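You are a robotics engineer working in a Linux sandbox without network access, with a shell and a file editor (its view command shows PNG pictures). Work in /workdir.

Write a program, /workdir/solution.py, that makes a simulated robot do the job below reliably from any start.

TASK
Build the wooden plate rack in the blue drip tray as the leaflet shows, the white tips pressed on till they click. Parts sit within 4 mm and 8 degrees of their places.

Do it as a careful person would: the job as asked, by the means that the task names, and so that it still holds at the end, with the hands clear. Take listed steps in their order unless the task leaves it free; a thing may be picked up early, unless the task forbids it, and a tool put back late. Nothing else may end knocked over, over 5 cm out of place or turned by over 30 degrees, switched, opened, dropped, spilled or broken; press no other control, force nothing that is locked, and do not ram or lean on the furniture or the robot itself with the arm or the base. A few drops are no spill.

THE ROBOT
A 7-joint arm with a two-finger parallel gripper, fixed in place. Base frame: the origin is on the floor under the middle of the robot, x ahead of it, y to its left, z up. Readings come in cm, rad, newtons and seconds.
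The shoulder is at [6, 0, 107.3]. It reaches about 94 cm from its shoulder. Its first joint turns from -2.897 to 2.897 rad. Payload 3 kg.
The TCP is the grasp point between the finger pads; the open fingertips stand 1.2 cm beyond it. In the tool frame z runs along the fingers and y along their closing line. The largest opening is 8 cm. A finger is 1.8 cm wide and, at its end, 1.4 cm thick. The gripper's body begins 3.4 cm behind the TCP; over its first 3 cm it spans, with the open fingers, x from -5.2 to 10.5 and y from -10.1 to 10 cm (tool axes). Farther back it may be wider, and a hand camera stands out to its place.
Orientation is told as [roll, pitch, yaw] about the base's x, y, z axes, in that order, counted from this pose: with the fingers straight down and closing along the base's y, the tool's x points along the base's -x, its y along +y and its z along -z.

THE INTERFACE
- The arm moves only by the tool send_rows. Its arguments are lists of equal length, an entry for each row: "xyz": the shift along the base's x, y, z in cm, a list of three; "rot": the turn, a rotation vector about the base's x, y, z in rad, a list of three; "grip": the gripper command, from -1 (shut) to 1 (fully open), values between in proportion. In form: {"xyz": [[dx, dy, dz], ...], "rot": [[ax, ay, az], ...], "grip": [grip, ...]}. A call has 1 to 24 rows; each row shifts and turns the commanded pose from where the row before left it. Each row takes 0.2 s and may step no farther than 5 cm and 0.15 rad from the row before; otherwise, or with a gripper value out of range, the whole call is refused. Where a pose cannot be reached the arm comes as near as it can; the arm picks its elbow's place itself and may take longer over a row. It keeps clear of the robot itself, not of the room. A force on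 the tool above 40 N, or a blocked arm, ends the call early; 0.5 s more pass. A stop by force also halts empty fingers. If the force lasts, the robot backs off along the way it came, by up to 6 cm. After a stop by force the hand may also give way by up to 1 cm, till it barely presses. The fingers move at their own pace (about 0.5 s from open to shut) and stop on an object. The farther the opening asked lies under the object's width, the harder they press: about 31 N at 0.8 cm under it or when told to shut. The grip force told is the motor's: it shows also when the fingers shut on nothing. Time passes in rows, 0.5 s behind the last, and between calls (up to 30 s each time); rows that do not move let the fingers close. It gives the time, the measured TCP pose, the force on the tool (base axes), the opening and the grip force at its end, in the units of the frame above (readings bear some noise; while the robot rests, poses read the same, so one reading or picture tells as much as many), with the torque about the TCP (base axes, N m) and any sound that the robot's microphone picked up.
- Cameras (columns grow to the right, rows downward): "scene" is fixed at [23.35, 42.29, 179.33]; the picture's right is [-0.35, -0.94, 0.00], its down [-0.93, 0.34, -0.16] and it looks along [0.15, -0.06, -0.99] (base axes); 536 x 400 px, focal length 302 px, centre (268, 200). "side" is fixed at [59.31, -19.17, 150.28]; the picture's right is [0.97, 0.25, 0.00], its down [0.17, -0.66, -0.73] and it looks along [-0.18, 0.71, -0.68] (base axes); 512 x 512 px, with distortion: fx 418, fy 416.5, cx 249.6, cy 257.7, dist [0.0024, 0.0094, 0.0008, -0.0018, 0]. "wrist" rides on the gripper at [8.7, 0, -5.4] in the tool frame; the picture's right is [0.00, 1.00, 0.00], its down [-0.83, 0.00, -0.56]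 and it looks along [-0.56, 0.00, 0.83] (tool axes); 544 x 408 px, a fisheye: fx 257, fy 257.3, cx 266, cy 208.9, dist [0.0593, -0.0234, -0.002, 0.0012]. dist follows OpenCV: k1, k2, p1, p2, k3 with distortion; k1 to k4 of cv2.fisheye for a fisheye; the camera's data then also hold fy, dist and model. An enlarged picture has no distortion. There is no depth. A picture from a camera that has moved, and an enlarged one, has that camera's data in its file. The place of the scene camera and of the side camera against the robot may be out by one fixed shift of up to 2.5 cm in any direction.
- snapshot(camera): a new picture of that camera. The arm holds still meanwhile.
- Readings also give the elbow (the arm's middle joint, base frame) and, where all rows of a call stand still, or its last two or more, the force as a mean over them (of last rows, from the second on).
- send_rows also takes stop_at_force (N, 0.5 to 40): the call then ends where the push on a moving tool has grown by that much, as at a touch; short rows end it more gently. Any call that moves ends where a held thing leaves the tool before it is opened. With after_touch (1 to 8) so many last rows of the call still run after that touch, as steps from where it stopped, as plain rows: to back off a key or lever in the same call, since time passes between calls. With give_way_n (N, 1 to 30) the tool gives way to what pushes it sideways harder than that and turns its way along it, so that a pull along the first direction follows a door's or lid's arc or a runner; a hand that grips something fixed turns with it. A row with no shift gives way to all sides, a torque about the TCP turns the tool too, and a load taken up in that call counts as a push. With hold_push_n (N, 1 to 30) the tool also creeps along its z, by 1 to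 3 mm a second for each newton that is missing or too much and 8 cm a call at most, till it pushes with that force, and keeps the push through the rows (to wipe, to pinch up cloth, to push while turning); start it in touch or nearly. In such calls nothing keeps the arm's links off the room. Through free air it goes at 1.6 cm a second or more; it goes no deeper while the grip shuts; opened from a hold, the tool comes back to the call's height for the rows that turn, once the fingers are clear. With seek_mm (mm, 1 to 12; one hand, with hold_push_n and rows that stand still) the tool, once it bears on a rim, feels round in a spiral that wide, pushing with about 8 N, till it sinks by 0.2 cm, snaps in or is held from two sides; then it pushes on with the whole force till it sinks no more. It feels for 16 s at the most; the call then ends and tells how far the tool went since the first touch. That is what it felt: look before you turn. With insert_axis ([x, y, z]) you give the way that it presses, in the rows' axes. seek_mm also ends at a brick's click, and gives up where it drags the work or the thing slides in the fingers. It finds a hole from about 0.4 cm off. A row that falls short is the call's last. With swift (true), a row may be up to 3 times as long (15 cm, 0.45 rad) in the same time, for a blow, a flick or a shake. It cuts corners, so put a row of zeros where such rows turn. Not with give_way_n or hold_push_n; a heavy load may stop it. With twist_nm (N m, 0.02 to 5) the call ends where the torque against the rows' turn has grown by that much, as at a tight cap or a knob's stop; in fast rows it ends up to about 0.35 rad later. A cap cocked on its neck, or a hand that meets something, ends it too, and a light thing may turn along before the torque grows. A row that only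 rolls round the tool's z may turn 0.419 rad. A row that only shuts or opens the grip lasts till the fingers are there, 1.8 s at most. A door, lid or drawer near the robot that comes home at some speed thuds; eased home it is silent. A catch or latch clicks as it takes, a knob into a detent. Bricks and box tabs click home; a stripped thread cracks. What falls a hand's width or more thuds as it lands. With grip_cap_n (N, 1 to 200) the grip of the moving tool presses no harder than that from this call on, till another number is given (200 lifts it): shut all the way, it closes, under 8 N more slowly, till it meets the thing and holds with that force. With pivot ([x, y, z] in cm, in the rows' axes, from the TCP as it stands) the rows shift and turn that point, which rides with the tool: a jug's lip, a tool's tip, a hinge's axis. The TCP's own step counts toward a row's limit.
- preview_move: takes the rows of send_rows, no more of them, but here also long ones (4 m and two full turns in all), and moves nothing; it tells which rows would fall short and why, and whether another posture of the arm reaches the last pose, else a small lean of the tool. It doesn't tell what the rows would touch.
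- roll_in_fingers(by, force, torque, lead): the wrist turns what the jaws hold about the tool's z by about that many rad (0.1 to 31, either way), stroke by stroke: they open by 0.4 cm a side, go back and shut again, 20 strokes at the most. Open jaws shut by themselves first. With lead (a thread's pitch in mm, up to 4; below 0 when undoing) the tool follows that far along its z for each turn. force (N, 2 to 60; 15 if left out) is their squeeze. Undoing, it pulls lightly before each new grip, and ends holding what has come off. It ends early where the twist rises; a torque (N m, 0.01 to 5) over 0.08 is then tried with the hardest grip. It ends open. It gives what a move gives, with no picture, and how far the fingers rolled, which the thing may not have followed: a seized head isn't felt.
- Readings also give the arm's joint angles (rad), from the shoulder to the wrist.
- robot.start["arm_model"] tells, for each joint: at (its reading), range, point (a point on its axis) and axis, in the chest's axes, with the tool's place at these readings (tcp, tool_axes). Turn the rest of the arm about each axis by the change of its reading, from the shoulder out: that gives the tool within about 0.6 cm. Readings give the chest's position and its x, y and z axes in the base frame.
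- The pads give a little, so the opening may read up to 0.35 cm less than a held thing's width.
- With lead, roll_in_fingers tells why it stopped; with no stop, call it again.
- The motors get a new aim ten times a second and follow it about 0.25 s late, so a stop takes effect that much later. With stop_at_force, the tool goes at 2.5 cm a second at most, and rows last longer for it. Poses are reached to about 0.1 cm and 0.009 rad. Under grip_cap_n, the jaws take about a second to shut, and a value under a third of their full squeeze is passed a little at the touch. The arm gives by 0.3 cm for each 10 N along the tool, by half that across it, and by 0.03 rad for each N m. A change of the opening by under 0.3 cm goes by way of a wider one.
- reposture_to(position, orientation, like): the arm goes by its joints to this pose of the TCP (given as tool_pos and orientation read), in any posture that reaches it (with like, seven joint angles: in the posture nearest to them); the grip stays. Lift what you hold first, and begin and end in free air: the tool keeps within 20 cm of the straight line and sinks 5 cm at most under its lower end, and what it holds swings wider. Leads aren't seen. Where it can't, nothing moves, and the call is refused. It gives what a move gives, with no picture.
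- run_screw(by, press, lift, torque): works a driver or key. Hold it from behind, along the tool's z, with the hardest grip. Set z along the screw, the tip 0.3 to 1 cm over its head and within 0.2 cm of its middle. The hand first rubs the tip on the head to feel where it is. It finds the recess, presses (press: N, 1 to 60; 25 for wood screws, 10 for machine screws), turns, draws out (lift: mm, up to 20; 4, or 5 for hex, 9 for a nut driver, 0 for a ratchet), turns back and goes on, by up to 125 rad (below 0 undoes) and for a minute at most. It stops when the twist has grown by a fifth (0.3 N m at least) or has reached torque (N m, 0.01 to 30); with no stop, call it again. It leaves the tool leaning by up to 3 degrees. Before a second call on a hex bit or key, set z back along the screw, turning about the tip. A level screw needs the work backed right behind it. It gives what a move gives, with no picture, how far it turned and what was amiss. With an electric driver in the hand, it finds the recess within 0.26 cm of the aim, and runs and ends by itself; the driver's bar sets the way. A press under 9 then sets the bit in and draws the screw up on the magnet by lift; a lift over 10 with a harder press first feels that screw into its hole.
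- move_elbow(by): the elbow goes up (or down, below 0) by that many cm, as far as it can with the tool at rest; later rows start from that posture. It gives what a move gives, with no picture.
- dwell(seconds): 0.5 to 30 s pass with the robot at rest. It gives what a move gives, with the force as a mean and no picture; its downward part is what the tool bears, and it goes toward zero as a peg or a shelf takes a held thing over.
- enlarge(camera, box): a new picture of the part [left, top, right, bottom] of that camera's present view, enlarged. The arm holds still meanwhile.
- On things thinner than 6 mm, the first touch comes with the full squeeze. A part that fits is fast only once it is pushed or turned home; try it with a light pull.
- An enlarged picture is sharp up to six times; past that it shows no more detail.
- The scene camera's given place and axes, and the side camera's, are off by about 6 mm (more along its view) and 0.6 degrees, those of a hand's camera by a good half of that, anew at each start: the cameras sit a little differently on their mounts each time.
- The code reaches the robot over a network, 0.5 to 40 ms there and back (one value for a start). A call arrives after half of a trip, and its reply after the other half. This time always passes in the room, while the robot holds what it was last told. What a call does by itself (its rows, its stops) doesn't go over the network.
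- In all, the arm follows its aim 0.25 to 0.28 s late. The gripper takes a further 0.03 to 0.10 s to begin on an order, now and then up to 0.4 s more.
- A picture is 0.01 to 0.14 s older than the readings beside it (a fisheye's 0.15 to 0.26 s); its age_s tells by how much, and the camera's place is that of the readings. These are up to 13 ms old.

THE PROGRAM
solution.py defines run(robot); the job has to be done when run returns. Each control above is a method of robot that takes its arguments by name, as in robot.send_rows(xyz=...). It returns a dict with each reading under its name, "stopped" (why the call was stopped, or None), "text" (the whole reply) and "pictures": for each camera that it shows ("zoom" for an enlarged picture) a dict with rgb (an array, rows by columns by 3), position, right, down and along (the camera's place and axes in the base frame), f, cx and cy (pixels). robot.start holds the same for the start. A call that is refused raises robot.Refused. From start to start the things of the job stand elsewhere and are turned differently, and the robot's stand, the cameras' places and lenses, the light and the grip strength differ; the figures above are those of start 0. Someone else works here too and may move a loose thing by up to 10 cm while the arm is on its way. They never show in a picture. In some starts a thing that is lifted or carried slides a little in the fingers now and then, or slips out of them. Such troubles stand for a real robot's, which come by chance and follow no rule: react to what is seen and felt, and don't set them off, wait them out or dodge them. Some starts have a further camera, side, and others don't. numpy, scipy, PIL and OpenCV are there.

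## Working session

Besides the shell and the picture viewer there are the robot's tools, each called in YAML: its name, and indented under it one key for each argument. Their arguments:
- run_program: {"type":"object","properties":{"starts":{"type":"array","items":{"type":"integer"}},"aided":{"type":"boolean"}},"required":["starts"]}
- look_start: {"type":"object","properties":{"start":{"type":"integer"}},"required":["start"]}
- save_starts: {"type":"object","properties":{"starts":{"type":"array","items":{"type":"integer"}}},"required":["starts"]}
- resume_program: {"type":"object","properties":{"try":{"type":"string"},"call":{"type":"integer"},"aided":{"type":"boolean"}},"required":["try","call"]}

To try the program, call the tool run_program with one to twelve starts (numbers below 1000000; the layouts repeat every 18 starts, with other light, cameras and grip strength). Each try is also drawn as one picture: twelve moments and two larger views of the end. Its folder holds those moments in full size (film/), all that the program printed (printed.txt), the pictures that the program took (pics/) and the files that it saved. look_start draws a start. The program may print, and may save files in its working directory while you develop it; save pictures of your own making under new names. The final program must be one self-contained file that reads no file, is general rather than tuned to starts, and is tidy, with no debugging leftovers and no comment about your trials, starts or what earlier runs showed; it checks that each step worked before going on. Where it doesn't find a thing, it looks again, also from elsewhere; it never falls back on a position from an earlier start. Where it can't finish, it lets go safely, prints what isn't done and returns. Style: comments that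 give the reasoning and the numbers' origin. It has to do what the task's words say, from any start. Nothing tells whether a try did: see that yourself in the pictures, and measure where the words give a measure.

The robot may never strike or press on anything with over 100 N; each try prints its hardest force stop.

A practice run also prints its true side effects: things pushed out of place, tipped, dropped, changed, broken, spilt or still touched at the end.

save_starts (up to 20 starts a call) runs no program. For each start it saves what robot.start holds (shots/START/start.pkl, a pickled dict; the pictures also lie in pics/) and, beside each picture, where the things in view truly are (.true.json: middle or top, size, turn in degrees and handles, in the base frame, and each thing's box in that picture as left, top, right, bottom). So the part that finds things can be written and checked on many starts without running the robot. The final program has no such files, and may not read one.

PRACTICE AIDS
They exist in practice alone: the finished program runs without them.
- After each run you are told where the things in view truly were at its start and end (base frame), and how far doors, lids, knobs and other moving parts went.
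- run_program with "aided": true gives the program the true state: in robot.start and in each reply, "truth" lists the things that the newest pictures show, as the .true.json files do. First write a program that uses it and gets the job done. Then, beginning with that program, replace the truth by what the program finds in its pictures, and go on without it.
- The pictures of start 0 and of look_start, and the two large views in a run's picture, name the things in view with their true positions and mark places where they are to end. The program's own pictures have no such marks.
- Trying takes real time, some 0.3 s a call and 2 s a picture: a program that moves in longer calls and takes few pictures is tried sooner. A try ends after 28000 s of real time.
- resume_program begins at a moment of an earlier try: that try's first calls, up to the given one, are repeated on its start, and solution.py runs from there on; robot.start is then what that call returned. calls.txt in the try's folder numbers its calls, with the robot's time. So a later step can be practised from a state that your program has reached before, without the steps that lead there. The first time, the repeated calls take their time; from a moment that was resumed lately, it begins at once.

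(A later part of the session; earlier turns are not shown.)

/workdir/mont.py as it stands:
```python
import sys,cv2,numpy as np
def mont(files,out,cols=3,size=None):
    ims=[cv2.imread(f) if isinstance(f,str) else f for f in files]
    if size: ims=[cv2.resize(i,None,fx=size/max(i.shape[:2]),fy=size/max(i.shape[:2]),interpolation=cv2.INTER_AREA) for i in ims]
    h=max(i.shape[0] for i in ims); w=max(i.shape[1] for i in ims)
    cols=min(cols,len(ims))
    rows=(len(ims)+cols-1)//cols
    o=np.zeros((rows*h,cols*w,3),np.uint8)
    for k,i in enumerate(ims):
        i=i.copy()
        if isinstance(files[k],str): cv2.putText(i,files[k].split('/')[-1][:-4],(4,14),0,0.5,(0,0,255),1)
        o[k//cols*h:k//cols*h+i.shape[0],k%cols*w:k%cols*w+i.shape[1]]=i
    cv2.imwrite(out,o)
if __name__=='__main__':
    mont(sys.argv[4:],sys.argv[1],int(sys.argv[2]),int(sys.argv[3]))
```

View /workdir/pics/a.png

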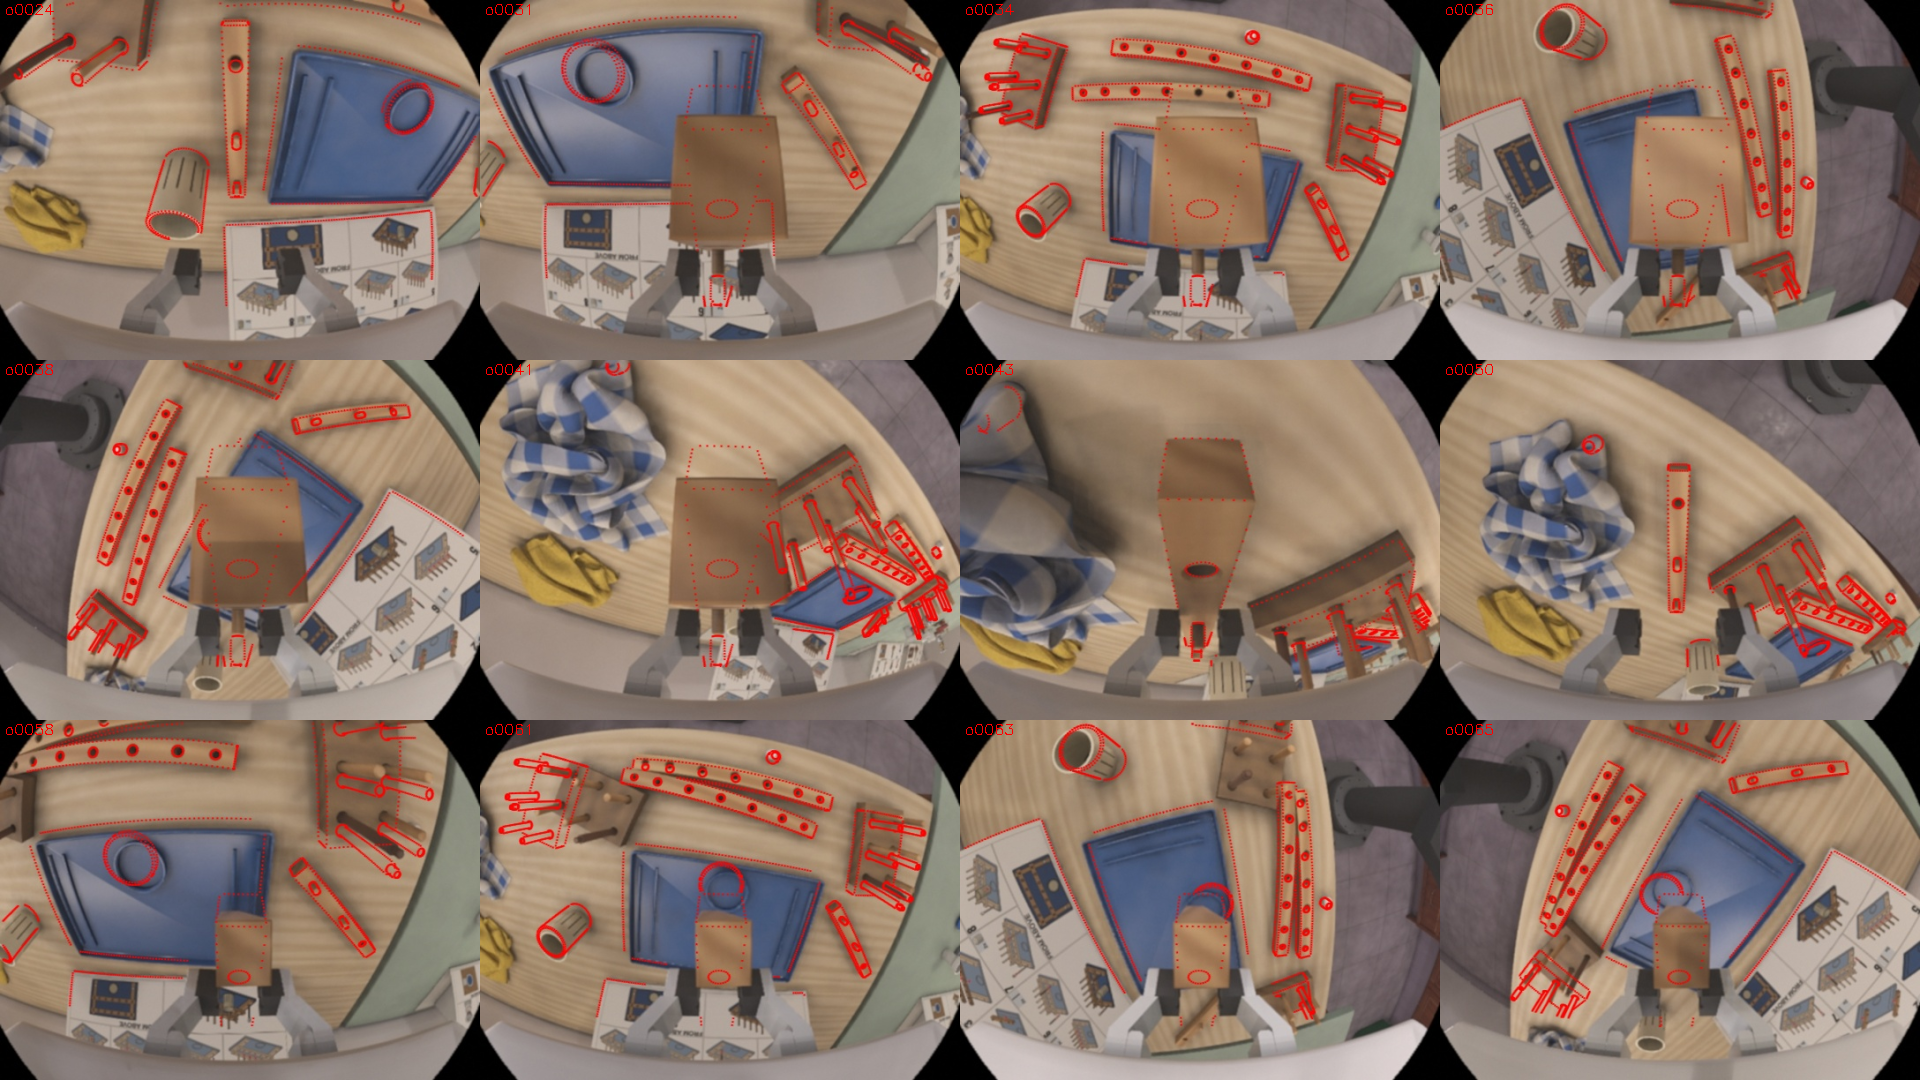

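```bash
cd /workdir; for r in 014_start13 014_start15 014_start4 015_start10 015_start12 015_start3 015_start8 015_start15; do echo $r; grep -E 'pick (foot|rail)|seat (foot|rail)|touch|TROUBLE' runs/$r/notes.txt | sed -E 's/\) \([-0-9.]+ \[[^]]*\] [-0-9.]+\) \(/) (/' | cut -c1-130 | awk '/seat/{if(p!="seat")print; p="seat"; next}{p="";print}' ; done
```

```text
014_start13
 22 pick foot [0.000 0.000 2.62] [1.57 0.000 0.000] 3.80 9.04 -0.28
 28 seat foot ((0.91 [-0.012 0.019 0.014] -0.00) (0.79 [-0.013 0.019 0.015] -0.00)) 129.00
 40 pick foot [0.000 0.50 3.75] [0.000 0.000 0.000] 2.60 7.43 -1.10
 46 seat foot ((0.76 [0.056 0.023 -0.012] 0.00) (0.63 [0.063 0.023 -0.017] 0.00)) 208.00
 56 pick rail [0.000 0.000 1.55] [0.000 0.000 0.000] 4.00 27.60 1.50
 58 TROUBLE the hand touched something on its way to the rail
 64 pick rail [0.000 0.000 1.55] [0.000 0.000 0.000] 4.00 28.33 -1.47
 71 seat rail ((0.82 [0.037 0.030 -0.018] -0.00) (0.70 [0.037 0.031 -0.019] -0.00)) 150.00
 81 pick rail [0.000 0.000 1.55] [0.000 0.000 0.000] 4.00 31.56 1.26
 88 seat rail ((0.82 [-0.024 0.026 -0.005] 0.00) (0.69 [-0.025 0.026 -0.006] 0.00)) 149.00
014_start15
 23 pick foot [0.000 0.50 3.75] [2.75 0.000 0.000] 2.60 17.19 0.79
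 30 seat foot ((0.73 [0.008 -0.006 0.049] 0.00) (0.42 [-0.031 0.028 0.12] 0.02)) 204.00
 40 pick foot [0.000 4.00 2.72] [1.57 0.12 0.000] 3.80 9.44 0.23
 46 seat foot ((0.83 [0.049 0.016 -0.016] -0.00) (0.71 [0.053 0.017 -0.017] -0.00)) 118.00
 56 pick rail [0.000 0.000 1.55] [0.000 0.000 0.000] 4.00 31.38 1.45
 63 seat rail ((0.80 [-0.002 0.019 0.011] -0.00) (0.69 [-0.002 0.020 0.010] -0.00)) 148.00
 75 pick rail [0.000 0.000 1.55] [0.000 0.000 0.000] 4.00 37.49 -1.50
 84 seat rail ((0.44 [0.069 0.011 0.083] 0.01) (0.57 [0.023 0.005 0.28] -0.02)) 146.00
014_start4
 22 pick foot [0.000 -4.00 2.62] [1.57 0.000 0.000] 3.80 2.94 -0.42
 29 seat foot ((0.87 [-0.029 0.014 -0.023] -0.00) (0.76 [-0.033 0.013 -0.023] -0.01)) 115.00
 40 pick foot [0.000 0.50 4.00] [0.39 -0.38 0.000] 2.60 2.68 -0.87
 47 seat foot ((0.80 [0.000 0.018 -0.005] 0.00) (0.68 [0.002 0.022 -0.006] 0.01)) 211.00
 56 pick rail [0.000 0.000 1.55] [0.000 0.000 0.000] 3.00 18.01 -1.52
 64 seat rail ((0.85 [0.024 0.023 -0.003] 0.00) (0.73 [0.025 0.023 -0.004] 0.00)) 148.00
 76 pick rail [0.000 0.000 1.55] [0.000 0.000 0.000] 4.00 23.83 -1.48
 83 seat rail ((0.85 [0.049 0.028 0.030] 0.00) (0.73 [0.049 0.029 0.031] 0.00)) 146.00
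104 pick rail [0.000 0.000 1.55] [0.000 0.000 0.000] 4.00 25.06 1.45
111 seat rail ((0.84 [0.009 0.019 0.002] 0.00) (0.73 [0.009 0.019 0.002] 0.00)) 148.00
236 TROUBLE the dowel does not stay in sight
249 TROUBLE the dowel does not stay in sight
262 TROUBLE the dowel does not stay in sight
275 TROUBLE the dowel does not stay in sight
015_start10
 23 pick foot [0.000 0.50 4.00] [-0.39 -0.38 -0.000] 2.60 2.71 1.02
 32 seat foot ((0.68 [-0.009 0.026 0.021] 0.00) (0.56 [-0.008 0.026 0.022] 0.00)) 211.00
 38 pick foot [0.000 0.50 3.75] [0.39 0.000 0.000] 2.60 8.47 1.47
 48 seat foot ((0.76 [0.014 0.030 -0.003] 0.01) (0.36 [0.56 -0.012 -0.32] 0.06)) 208.00
 58 pick foot [0.000 0.50 4.04] [3.14 0.75 0.000] 2.60 1.20 3.29
 67 seat foot ((0.66 [0.009 0.010 -0.059] 0.00) (0.54 [0.015 0.009 -0.055] 0.01)) 185.00
 75 pick rail [0.000 0.000 1.55] [0.000 0.000 0.000] 4.00 22.58 1.39
 78 touch [-0.011 -0.093 -1.67] (0.30 -0.40 1.20)
 79 touch [-0.017 -0.071 -1.67] (-0.40 -0.50 0.70)
 79 TROUBLE the hand touched something on its way to the rail
 85 pick rail [0.000 0.000 1.55] [0.000 0.000 0.000] 3.40 24.24 -1.57
 95 seat rail ((0.84 [0.057 0.019 -0.006] -0.00) (0.72 [0.057 0.019 -0.006] -0.00)) 150.00
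115 pick rail [0.000 0.000 1.55] [0.000 0.000 0.000] 4.00 28.98 1.53
124 seat rail ((0.82 [-0.020 0.015 0.006] 0.00) (0.70 [-0.022 0.015 0.007] 0.00)) 147.00
015_start12
 22 pick foot [0.000 -2.00 2.62] [1.57 0.000 0.000] 3.80 3.59 0.22
 32 seat foot ((0.92 [0.019 -0.055 -0.021] -0.00) (0.79 [0.020 -0.055 -0.019] -0.00)) 125.00
 40 pick foot [0.000 7.50 4.00] [2.75 -0.38 0.000] 2.60 2.09 -1.43
 51 seat foot ((0.75 [-0.23 0.052 0.20] -0.00) (0.62 [-0.23 0.056 0.20] -0.00)) 149.00
 60 pick rail [0.000 0.000 1.55] [0.000 0.000 0.000] 3.40 22.24 1.51
 69 seat rail ((0.84 [0.011 -0.057 0.009] 0.00) (0.66 [0.067 -0.059 -0.026] 0.00)) 146.00
 90 pick rail [0.000 0.000 1.55] [0.000 0.000 0.000] 4.00 27.49 -1.52
100 seat rail ((0.83 [0.063 -0.052 -0.018] -0.00) (0.68 [0.060 -0.047 -0.029] -0.01)) 123.00
015_start3
 22 pick foot [0.000 0.50 3.75] [0.39 0.000 0.000] 2.60 21.96 -0.95
 30 seat foot ((0.78 [-0.001 -0.015 -0.029] 0.01) (0.66 [0.007 -0.005 -0.028] 0.02)) 203.00
 37 pick foot [0.000 0.50 3.75] [-1.96 0.000 0.000] 2.60 1.91 0.31
 45 seat foot ((0.29 [0.11 0.016 0.13] 0.00) (0.19 [0.20 0.016 0.62] -0.01)) 136.00
 68 pick rail [0.000 0.000 1.55] [0.000 0.000 0.000] 4.00 27.25 -1.55
 77 seat rail ((0.80 [0.080 -0.043 -0.024] -0.00) (0.50 [0.038 -0.015 -0.22] -0.03)) 117.00
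 84 pick rail [0.000 0.000 1.55] [0.000 0.000 0.000] 4.00 34.19 -1.53
 94 seat rail ((0.83 [0.023 -0.037 -0.040] -0.01) (0.71 [0.021 -0.036 -0.052] -0.01)) 131.00
015_start8
 27 pick foot [0.000 2.00 2.81] [1.57 -0.25 0.000] 3.80 11.66 0.04
 36 seat foot ((0.76 [0.029 -0.028 -0.028] 0.00) (0.64 [0.031 -0.028 -0.030] 0.00)) 155.00
 51 pick foot [0.000 0.50 4.03] [2.75 -0.50 0.000] 2.60 1.85 0.87
 59 seat foot ((0.56 [0.001 -0.006 -0.019] 0.00) (0.38 [-0.019 0.032 0.021] 0.01)) 212.00
 68 pick rail [0.000 0.000 1.55] [0.000 0.000 0.000] 3.00 17.52 1.40
 78 seat rail ((0.76 [-0.082 -0.027 -0.045] -0.01) (0.64 [-0.091 -0.027 -0.056] -0.01)) 141.00
104 TROUBLE the tray is not to be seen
107 pick rail [0.000 0.000 1.55] [0.000 0.000 0.000] 4.00 20.73 1.25
110 touch [-0.039 -0.17 -1.28] (0.20 -0.30 1.20)
111 touch [-0.016 -0.14 -1.29] (-0.30 -0.50 0.80)
111 TROUBLE the hand touched something on its way to the rail
114 pick rail [0.000 0.000 1.55] [0.000 0.000 0.000] 4.00 20.74 1.25
118 touch [-0.005 0.040 -1.28] (-0.60 -0.10 1.10)
119 touch [0.015 -0.010 -1.27] (-0.10 -0.70 2.90)
119 TROUBLE the hand touched something on its way to the rail
122 pick rail [0.000 0.000 1.55] [0.000 0.000 0.000] 4.00 20.72 1.25
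124 touch [0.082 -0.008 -1.28] (-0.20 -0.10 0.40)
125 touch [0.059 -0.042 -1.27] (-0.10 -0.50 2.10)
125 TROUBLE the hand touched something on its way to the rail
    raise Trouble(f"the hand touched something on its way to the {part.kind}")
<run_path>.Trouble: the hand touched something on its way to the rail
015_start15
 23 pick foot [0.000 0.50 3.75] [2.75 0.000 0.000] 2.60 17.17 0.80
 32 seat foot ((0.74 [0.014 -0.023 0.057] -0.00) (0.36 [0.35 0.010 -0.14] 0.02)) 207.00
 41 pick foot [0.000 4.00 2.72] [1.57 0.12 0.000] 3.80 9.48 0.24
 50 seat foot ((0.79 [-0.001 -0.007 -0.012] -0.00) (0.66 [0.000 -0.008 -0.015] -0.00)) 118.00
 59 pick rail [0.000 0.000 1.55] [0.000 0.000 0.000] 4.00 31.39 1.45
 63 touch [-0.025 0.056 -1.67] (-1.30 -2.40 6.50)
 64 touch [-0.006 0.093 -1.67] (0.50 0.20 0.10)
 64 TROUBLE the hand touched something on its way to the rail
 69 pick rail [0.000 0.000 1.55] [0.000 0.000 0.000] 4.00 29.86 1.51
 79 seat rail ((0.81 [-0.024 -0.010 0.022] 0.00) (0.69 [-0.025 -0.010 0.022] 0.00)) 147.00
 86 TROUBLE the front rail does not show in its place
 96 TROUBLE the tray is not to be seen
106 TROUBLE the tray is not to be seen
```

```bash
cd /workdir; sed -n '/front rail/,$p' runs/015_start15/notes.txt | cut -c1-170 | head -26; sed -n '/front rail/,/grip/p' runs/015_start10/notes.txt | cut -c1-170; ls runs/015_start15/o00[5-8]*; python3 mont.py pics/a.png 4 480 runs/015_start15/o00{59,67,69,77,79,86}.jpg runs/015_start10/o00{75,85}.jpg
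```

```text
 57 ===== front rail 111.90
 59 sight rail 0.74 266.00
 59 pick rail [0.000 0.000 1.55] [0.000 0.000 0.000] 4.00 31.39 1.45
 63 touch [-0.025 0.056 -1.67] (-1.30 -2.40 6.50)
 64 touch [-0.006 0.093 -1.67] (0.50 0.20 0.10)
 64 TROUBLE the hand touched something on its way to the rail
 67 sight rail 0.56 311.00
 69 sight rail 0.54 270.00
 69 pick rail [0.000 0.000 1.55] [0.000 0.000 0.000] 4.00 29.86 1.51
 75 grip 2.19 31.30 (-0.50 -1.00 1.50) [0.076 -0.017 -0.025]
 77 host foot (0.63 112.00) [0.040 0.013 0.000] [-0.000 0.000 0.001]
 77 host foot (0.67 142.00) [-0.010 -0.025 0.000] [0.000 0.000 0.002]
 79 seat rail ((0.81 [-0.024 -0.010 0.022] 0.00) (0.75 [-0.025 -0.010 0.022] 0.00) (0.69 [-0.025 -0.010 0.022] 0.00)) 147.00
 79 host foot (0.78 16.00) [0.026 -0.024 0.000] [-0.000 0.000 0.000]
 79 host foot (0.68 54.00) [0.016 0.004 -0.000] [-0.000 -0.000 -0.001]
 82 mouth [0.071 -0.048 0.051] [-0.001 -0.001 -0.005] (0.60 -0.30 -0.40)
 83 down 10 [0.063 -0.000 -0.63] (-0.70 -0.30 1.20) [-0.001 -0.003 -0.000]
 86 after (0.31 264.00) [0.068 0.093 -0.23] [-0.001 -0.011 -0.001]
 86 TROUBLE the front rail does not show in its place
 87 shift (inf None)
 89 sight rail 0.29 260.00
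 96 TROUBLE the tray is not to be seen
 97 shift (inf None)
 99 sight rail 0.29 262.00
106 TROUBLE the tray is not to be seen
Traceback (most recent call last):
230 ===== dowel 1 of the front rail 423.20
232 sight dowel 0.49 83.00
232 pick dowel [0.000 0.000 7.10] [0.000 0.000 0.000] 2.80 23.35 0.13
238 grip 0.91 35.70 (0.10 0.10 -0.90) [-0.016 0.11 -0.079]
248 ===== dowel 2 of the front rail 452.20
250 sight dowel 0.51 83.00
250 pick dowel [0.000 0.000 7.10] [0.000 0.000 0.000] 2.80 18.70 3.24
254 grip 0.91 35.90 (0.40 0.10 -0.30) [0.013 0.007 0.031]
264 ===== dowel 3 of the front rail 482.60
266 sight dowel 0.65 83.00
266 pick dowel [0.000 0.000 7.10] [0.000 0.000 0.000] 2.80 7.01 2.14
272 grip 0.92 35.80 (0.20 0.00 0.60) [0.056 0.011 0.031]
283 ===== dowel 4 of the front rail 517.10
285 sight dowel 0.65 83.00
285 pick dowel [0.000 0.000 7.10] [0.000 0.000 0.000] 2.20 4.57 1.03
290 grip 0.92 35.50 (-0.10 -0.10 0.50) [0.031 -0.074 -0.049]
299 ===== dowel 5 of the front rail 543.90
301 sight dowel 0.62 83.00
301 pick dowel [0.000 0.000 7.10] [0.000 -0.12 0.000] 2.80 2.24 0.54
307 grip 0.91 35.70 (0.10 -0.20 0.20) [0.11 0.007 0.048]
runs/015_start15/o0050.jpg
runs/015_start15/o0057.jpg
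runs/015_start15/o0059.jpg
runs/015_start15/o0067.jpg
runs/015_start15/o0069.jpg
runs/015_start15/o0077.jpg
runs/015_start15/o0079.jpg
runs/015_start15/o0086.jpg
runs/015_start15/o0089.jpg
```

View /workdir/pics/a.png

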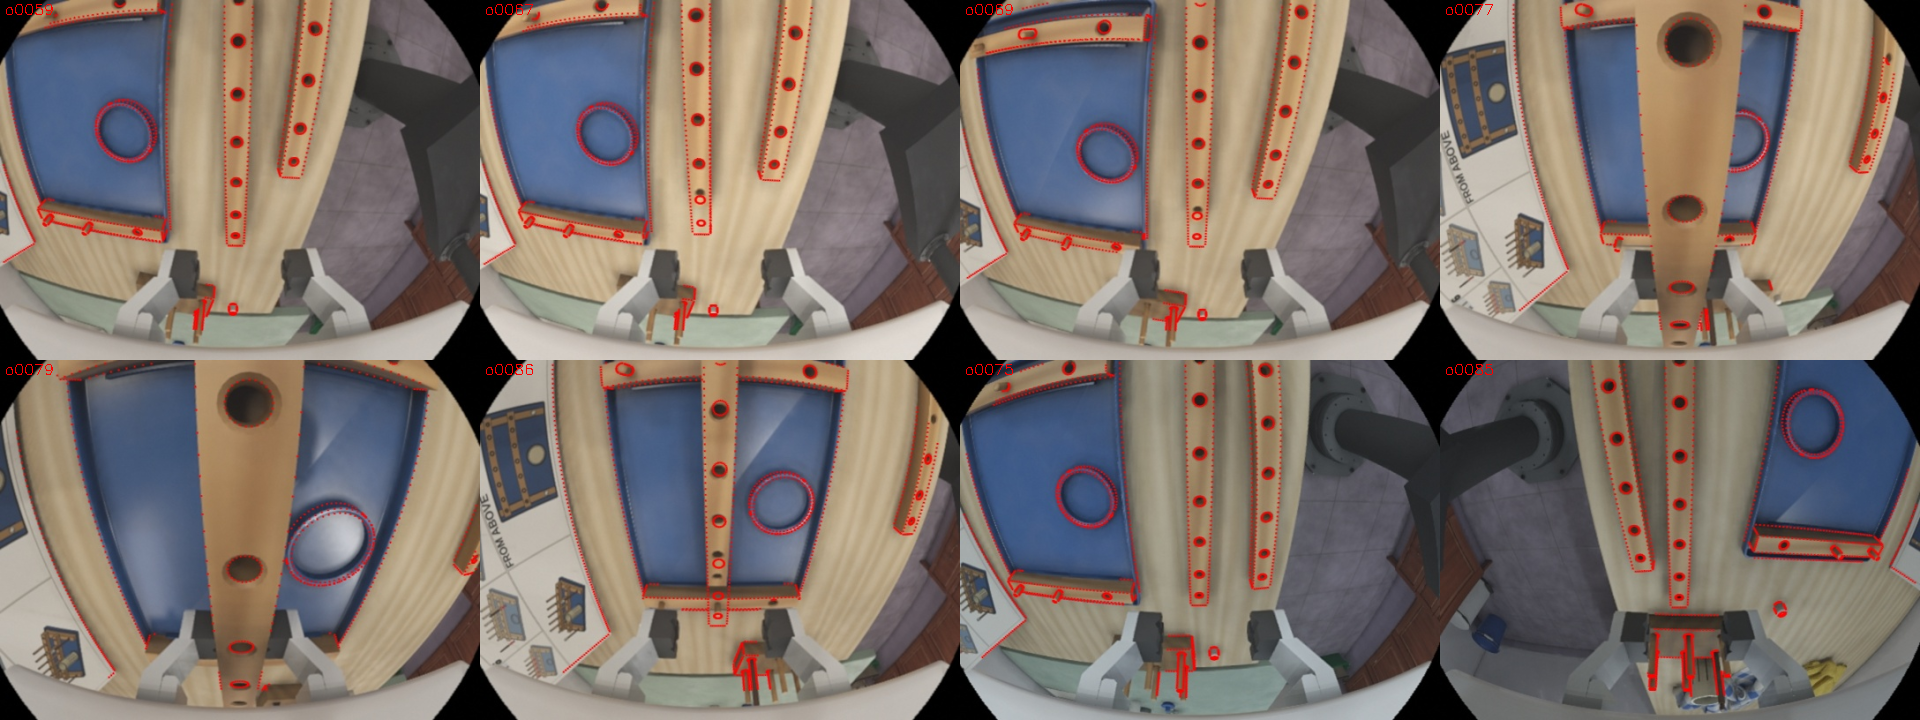

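```bash
cd /workdir; sed -n '/back rail/,$p' runs/015_start8/notes.txt | cut -c1-170 | head -12; head -12 runs/015_start8/notes.txt | cut -c1-170; grep -hE 'pick ring|slid|sight ring' -A1 runs/015_start1[02]/notes.txt | cut -c1-150 | grep -v '^--'; ls runs/015_start8/o00[89]*; python3 mont.py pics/a.png 3 544 $(ls runs/015_start8/o00[89]* | head -5) runs/015_start8/o0027.jpg
```

```text
 84 ===== back rail 168.60
 84 shift (8.06 [-1.44 -7.07 0.000])
 87 sight ring 0.49 169.00
 87 pick ring [0.000 0.000 1.78] [0.000 0.000 0.000] 8.00 8.10 2.98
 92 grip 6.59 24.20 (0.10 0.50 0.30) [-0.018 0.029 -0.13]
 93 slid [-1.46 -6.84 0.000] [-1.44 -7.07 0.000] (2.70 5.10 0.00)
 96 sight ring 0.26 169.00
104 TROUBLE the tray is not to be seen
105 shift (3.27 [0.000 0.000 0.000])
107 sight rail 0.67 275.00
107 pick rail [0.000 0.000 1.55] [0.000 0.000 0.000] 4.00 20.73 1.25
110 touch [-0.039 -0.17 -1.28] (0.20 -0.30 1.20)
 25 ===== left foot 66.80
 27 sight foot 0.65 170.00
 27 pick foot [0.000 2.00 2.81] [1.57 -0.25 0.000] 3.80 11.66 0.04
 32 grip 1.96 24.50 (-0.70 -0.50 2.80) [-0.083 -0.045 -0.071]
 34 host tray (0.55 195.00) [-0.21 -0.19 0.000] [0.000 0.000 -0.002]
 36 seat foot ((0.76 [0.029 -0.028 -0.028] 0.00) (0.70 [0.029 -0.028 -0.029] 0.00) (0.64 [0.031 -0.028 -0.030] 0.00)) 155.00
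 36 host tray (0.46 142.00) [-0.066 0.054 0.000] [0.000 0.000 -0.001]
 37 mouth [-0.011 -0.015 -0.004] [-0.004 -0.005 -0.004] (-0.50 -0.20 -0.20)
 38 down 10 [0.088 0.11 0.58] (0.00 0.10 0.10) [-0.003 -0.006 -0.004]
 40 down 14 [-0.072 0.036 0.43] (0.30 -1.30 2.20) [-0.004 -0.003 -0.001]
 42 seat foot ((0.58 [0.038 -0.017 -0.057] 0.01) (0.67 [-0.018 -0.029 -0.13] -0.01) (0.61 [-0.024 -0.030 -0.13] -0.01)) 157.00
 42 host tray (0.49 136.00) [0.062 0.029 0.000] [0.000 0.000 -0.001]
104 sight ring 0.63 169.00
104 pick ring [0.000 0.000 1.78] [0.000 0.000 0.000] 8.00 11.33 2.95
109 grip 6.56 35.40 (0.60 -2.60 0.90) [-0.12 -0.059 0.061]
110 slid [-3.41 -5.05 0.020] [-3.38 -5.34 0.000] (1.60 5.20 0.10)
113 sight ring 0.60 169.00
115 sight rail 0.82 262.00
220 sight ring 0.57 170.00
220 pick ring [0.000 0.000 1.78] [0.000 0.000 0.000] 8.00 17.25 -0.17
226 grip 6.60 35.70 (-1.70 2.40 0.60) [-0.034 0.015 -0.029]
227 slid [0.98 1.25 0.010] [1.74 2.49 0.000] (1.50 2.40 -0.60)
230 sight ring 0.57 169.00
230 ===== dowel 1 of the front rail 423.20
 77 sight ring 0.62 169.00
 77 pick ring [0.000 0.000 1.78] [0.000 0.000 0.000] 8.00 12.26 3.08
 83 grip 6.57 35.30 (-0.30 0.20 0.50) [-0.004 0.018 0.009]
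 84 slid [-3.34 -3.46 0.030] [-3.54 -3.53 0.000] (2.70 2.80 0.50)
 87 sight ring 0.63 169.00
 90 sight rail 0.77 275.00
203 sight ring 0.57 169.00
203 pick ring [0.000 0.000 1.78] [0.000 0.000 0.000] 8.00 17.05 -0.06
208 grip 6.55 35.20 (-3.30 -0.90 0.50) [-0.010 0.029 0.059]
209 slid [1.10 1.04 -0.030] [1.19 1.25 0.000] (-5.40 -4.70 2.40)
212 sight ring 0.60 169.00
212 ===== dowel 1 of the front rail 384.50
runs/015_start8/o0084.jpg
runs/015_start8/o0087.jpg
runs/015_start8/o0096.jpg
```

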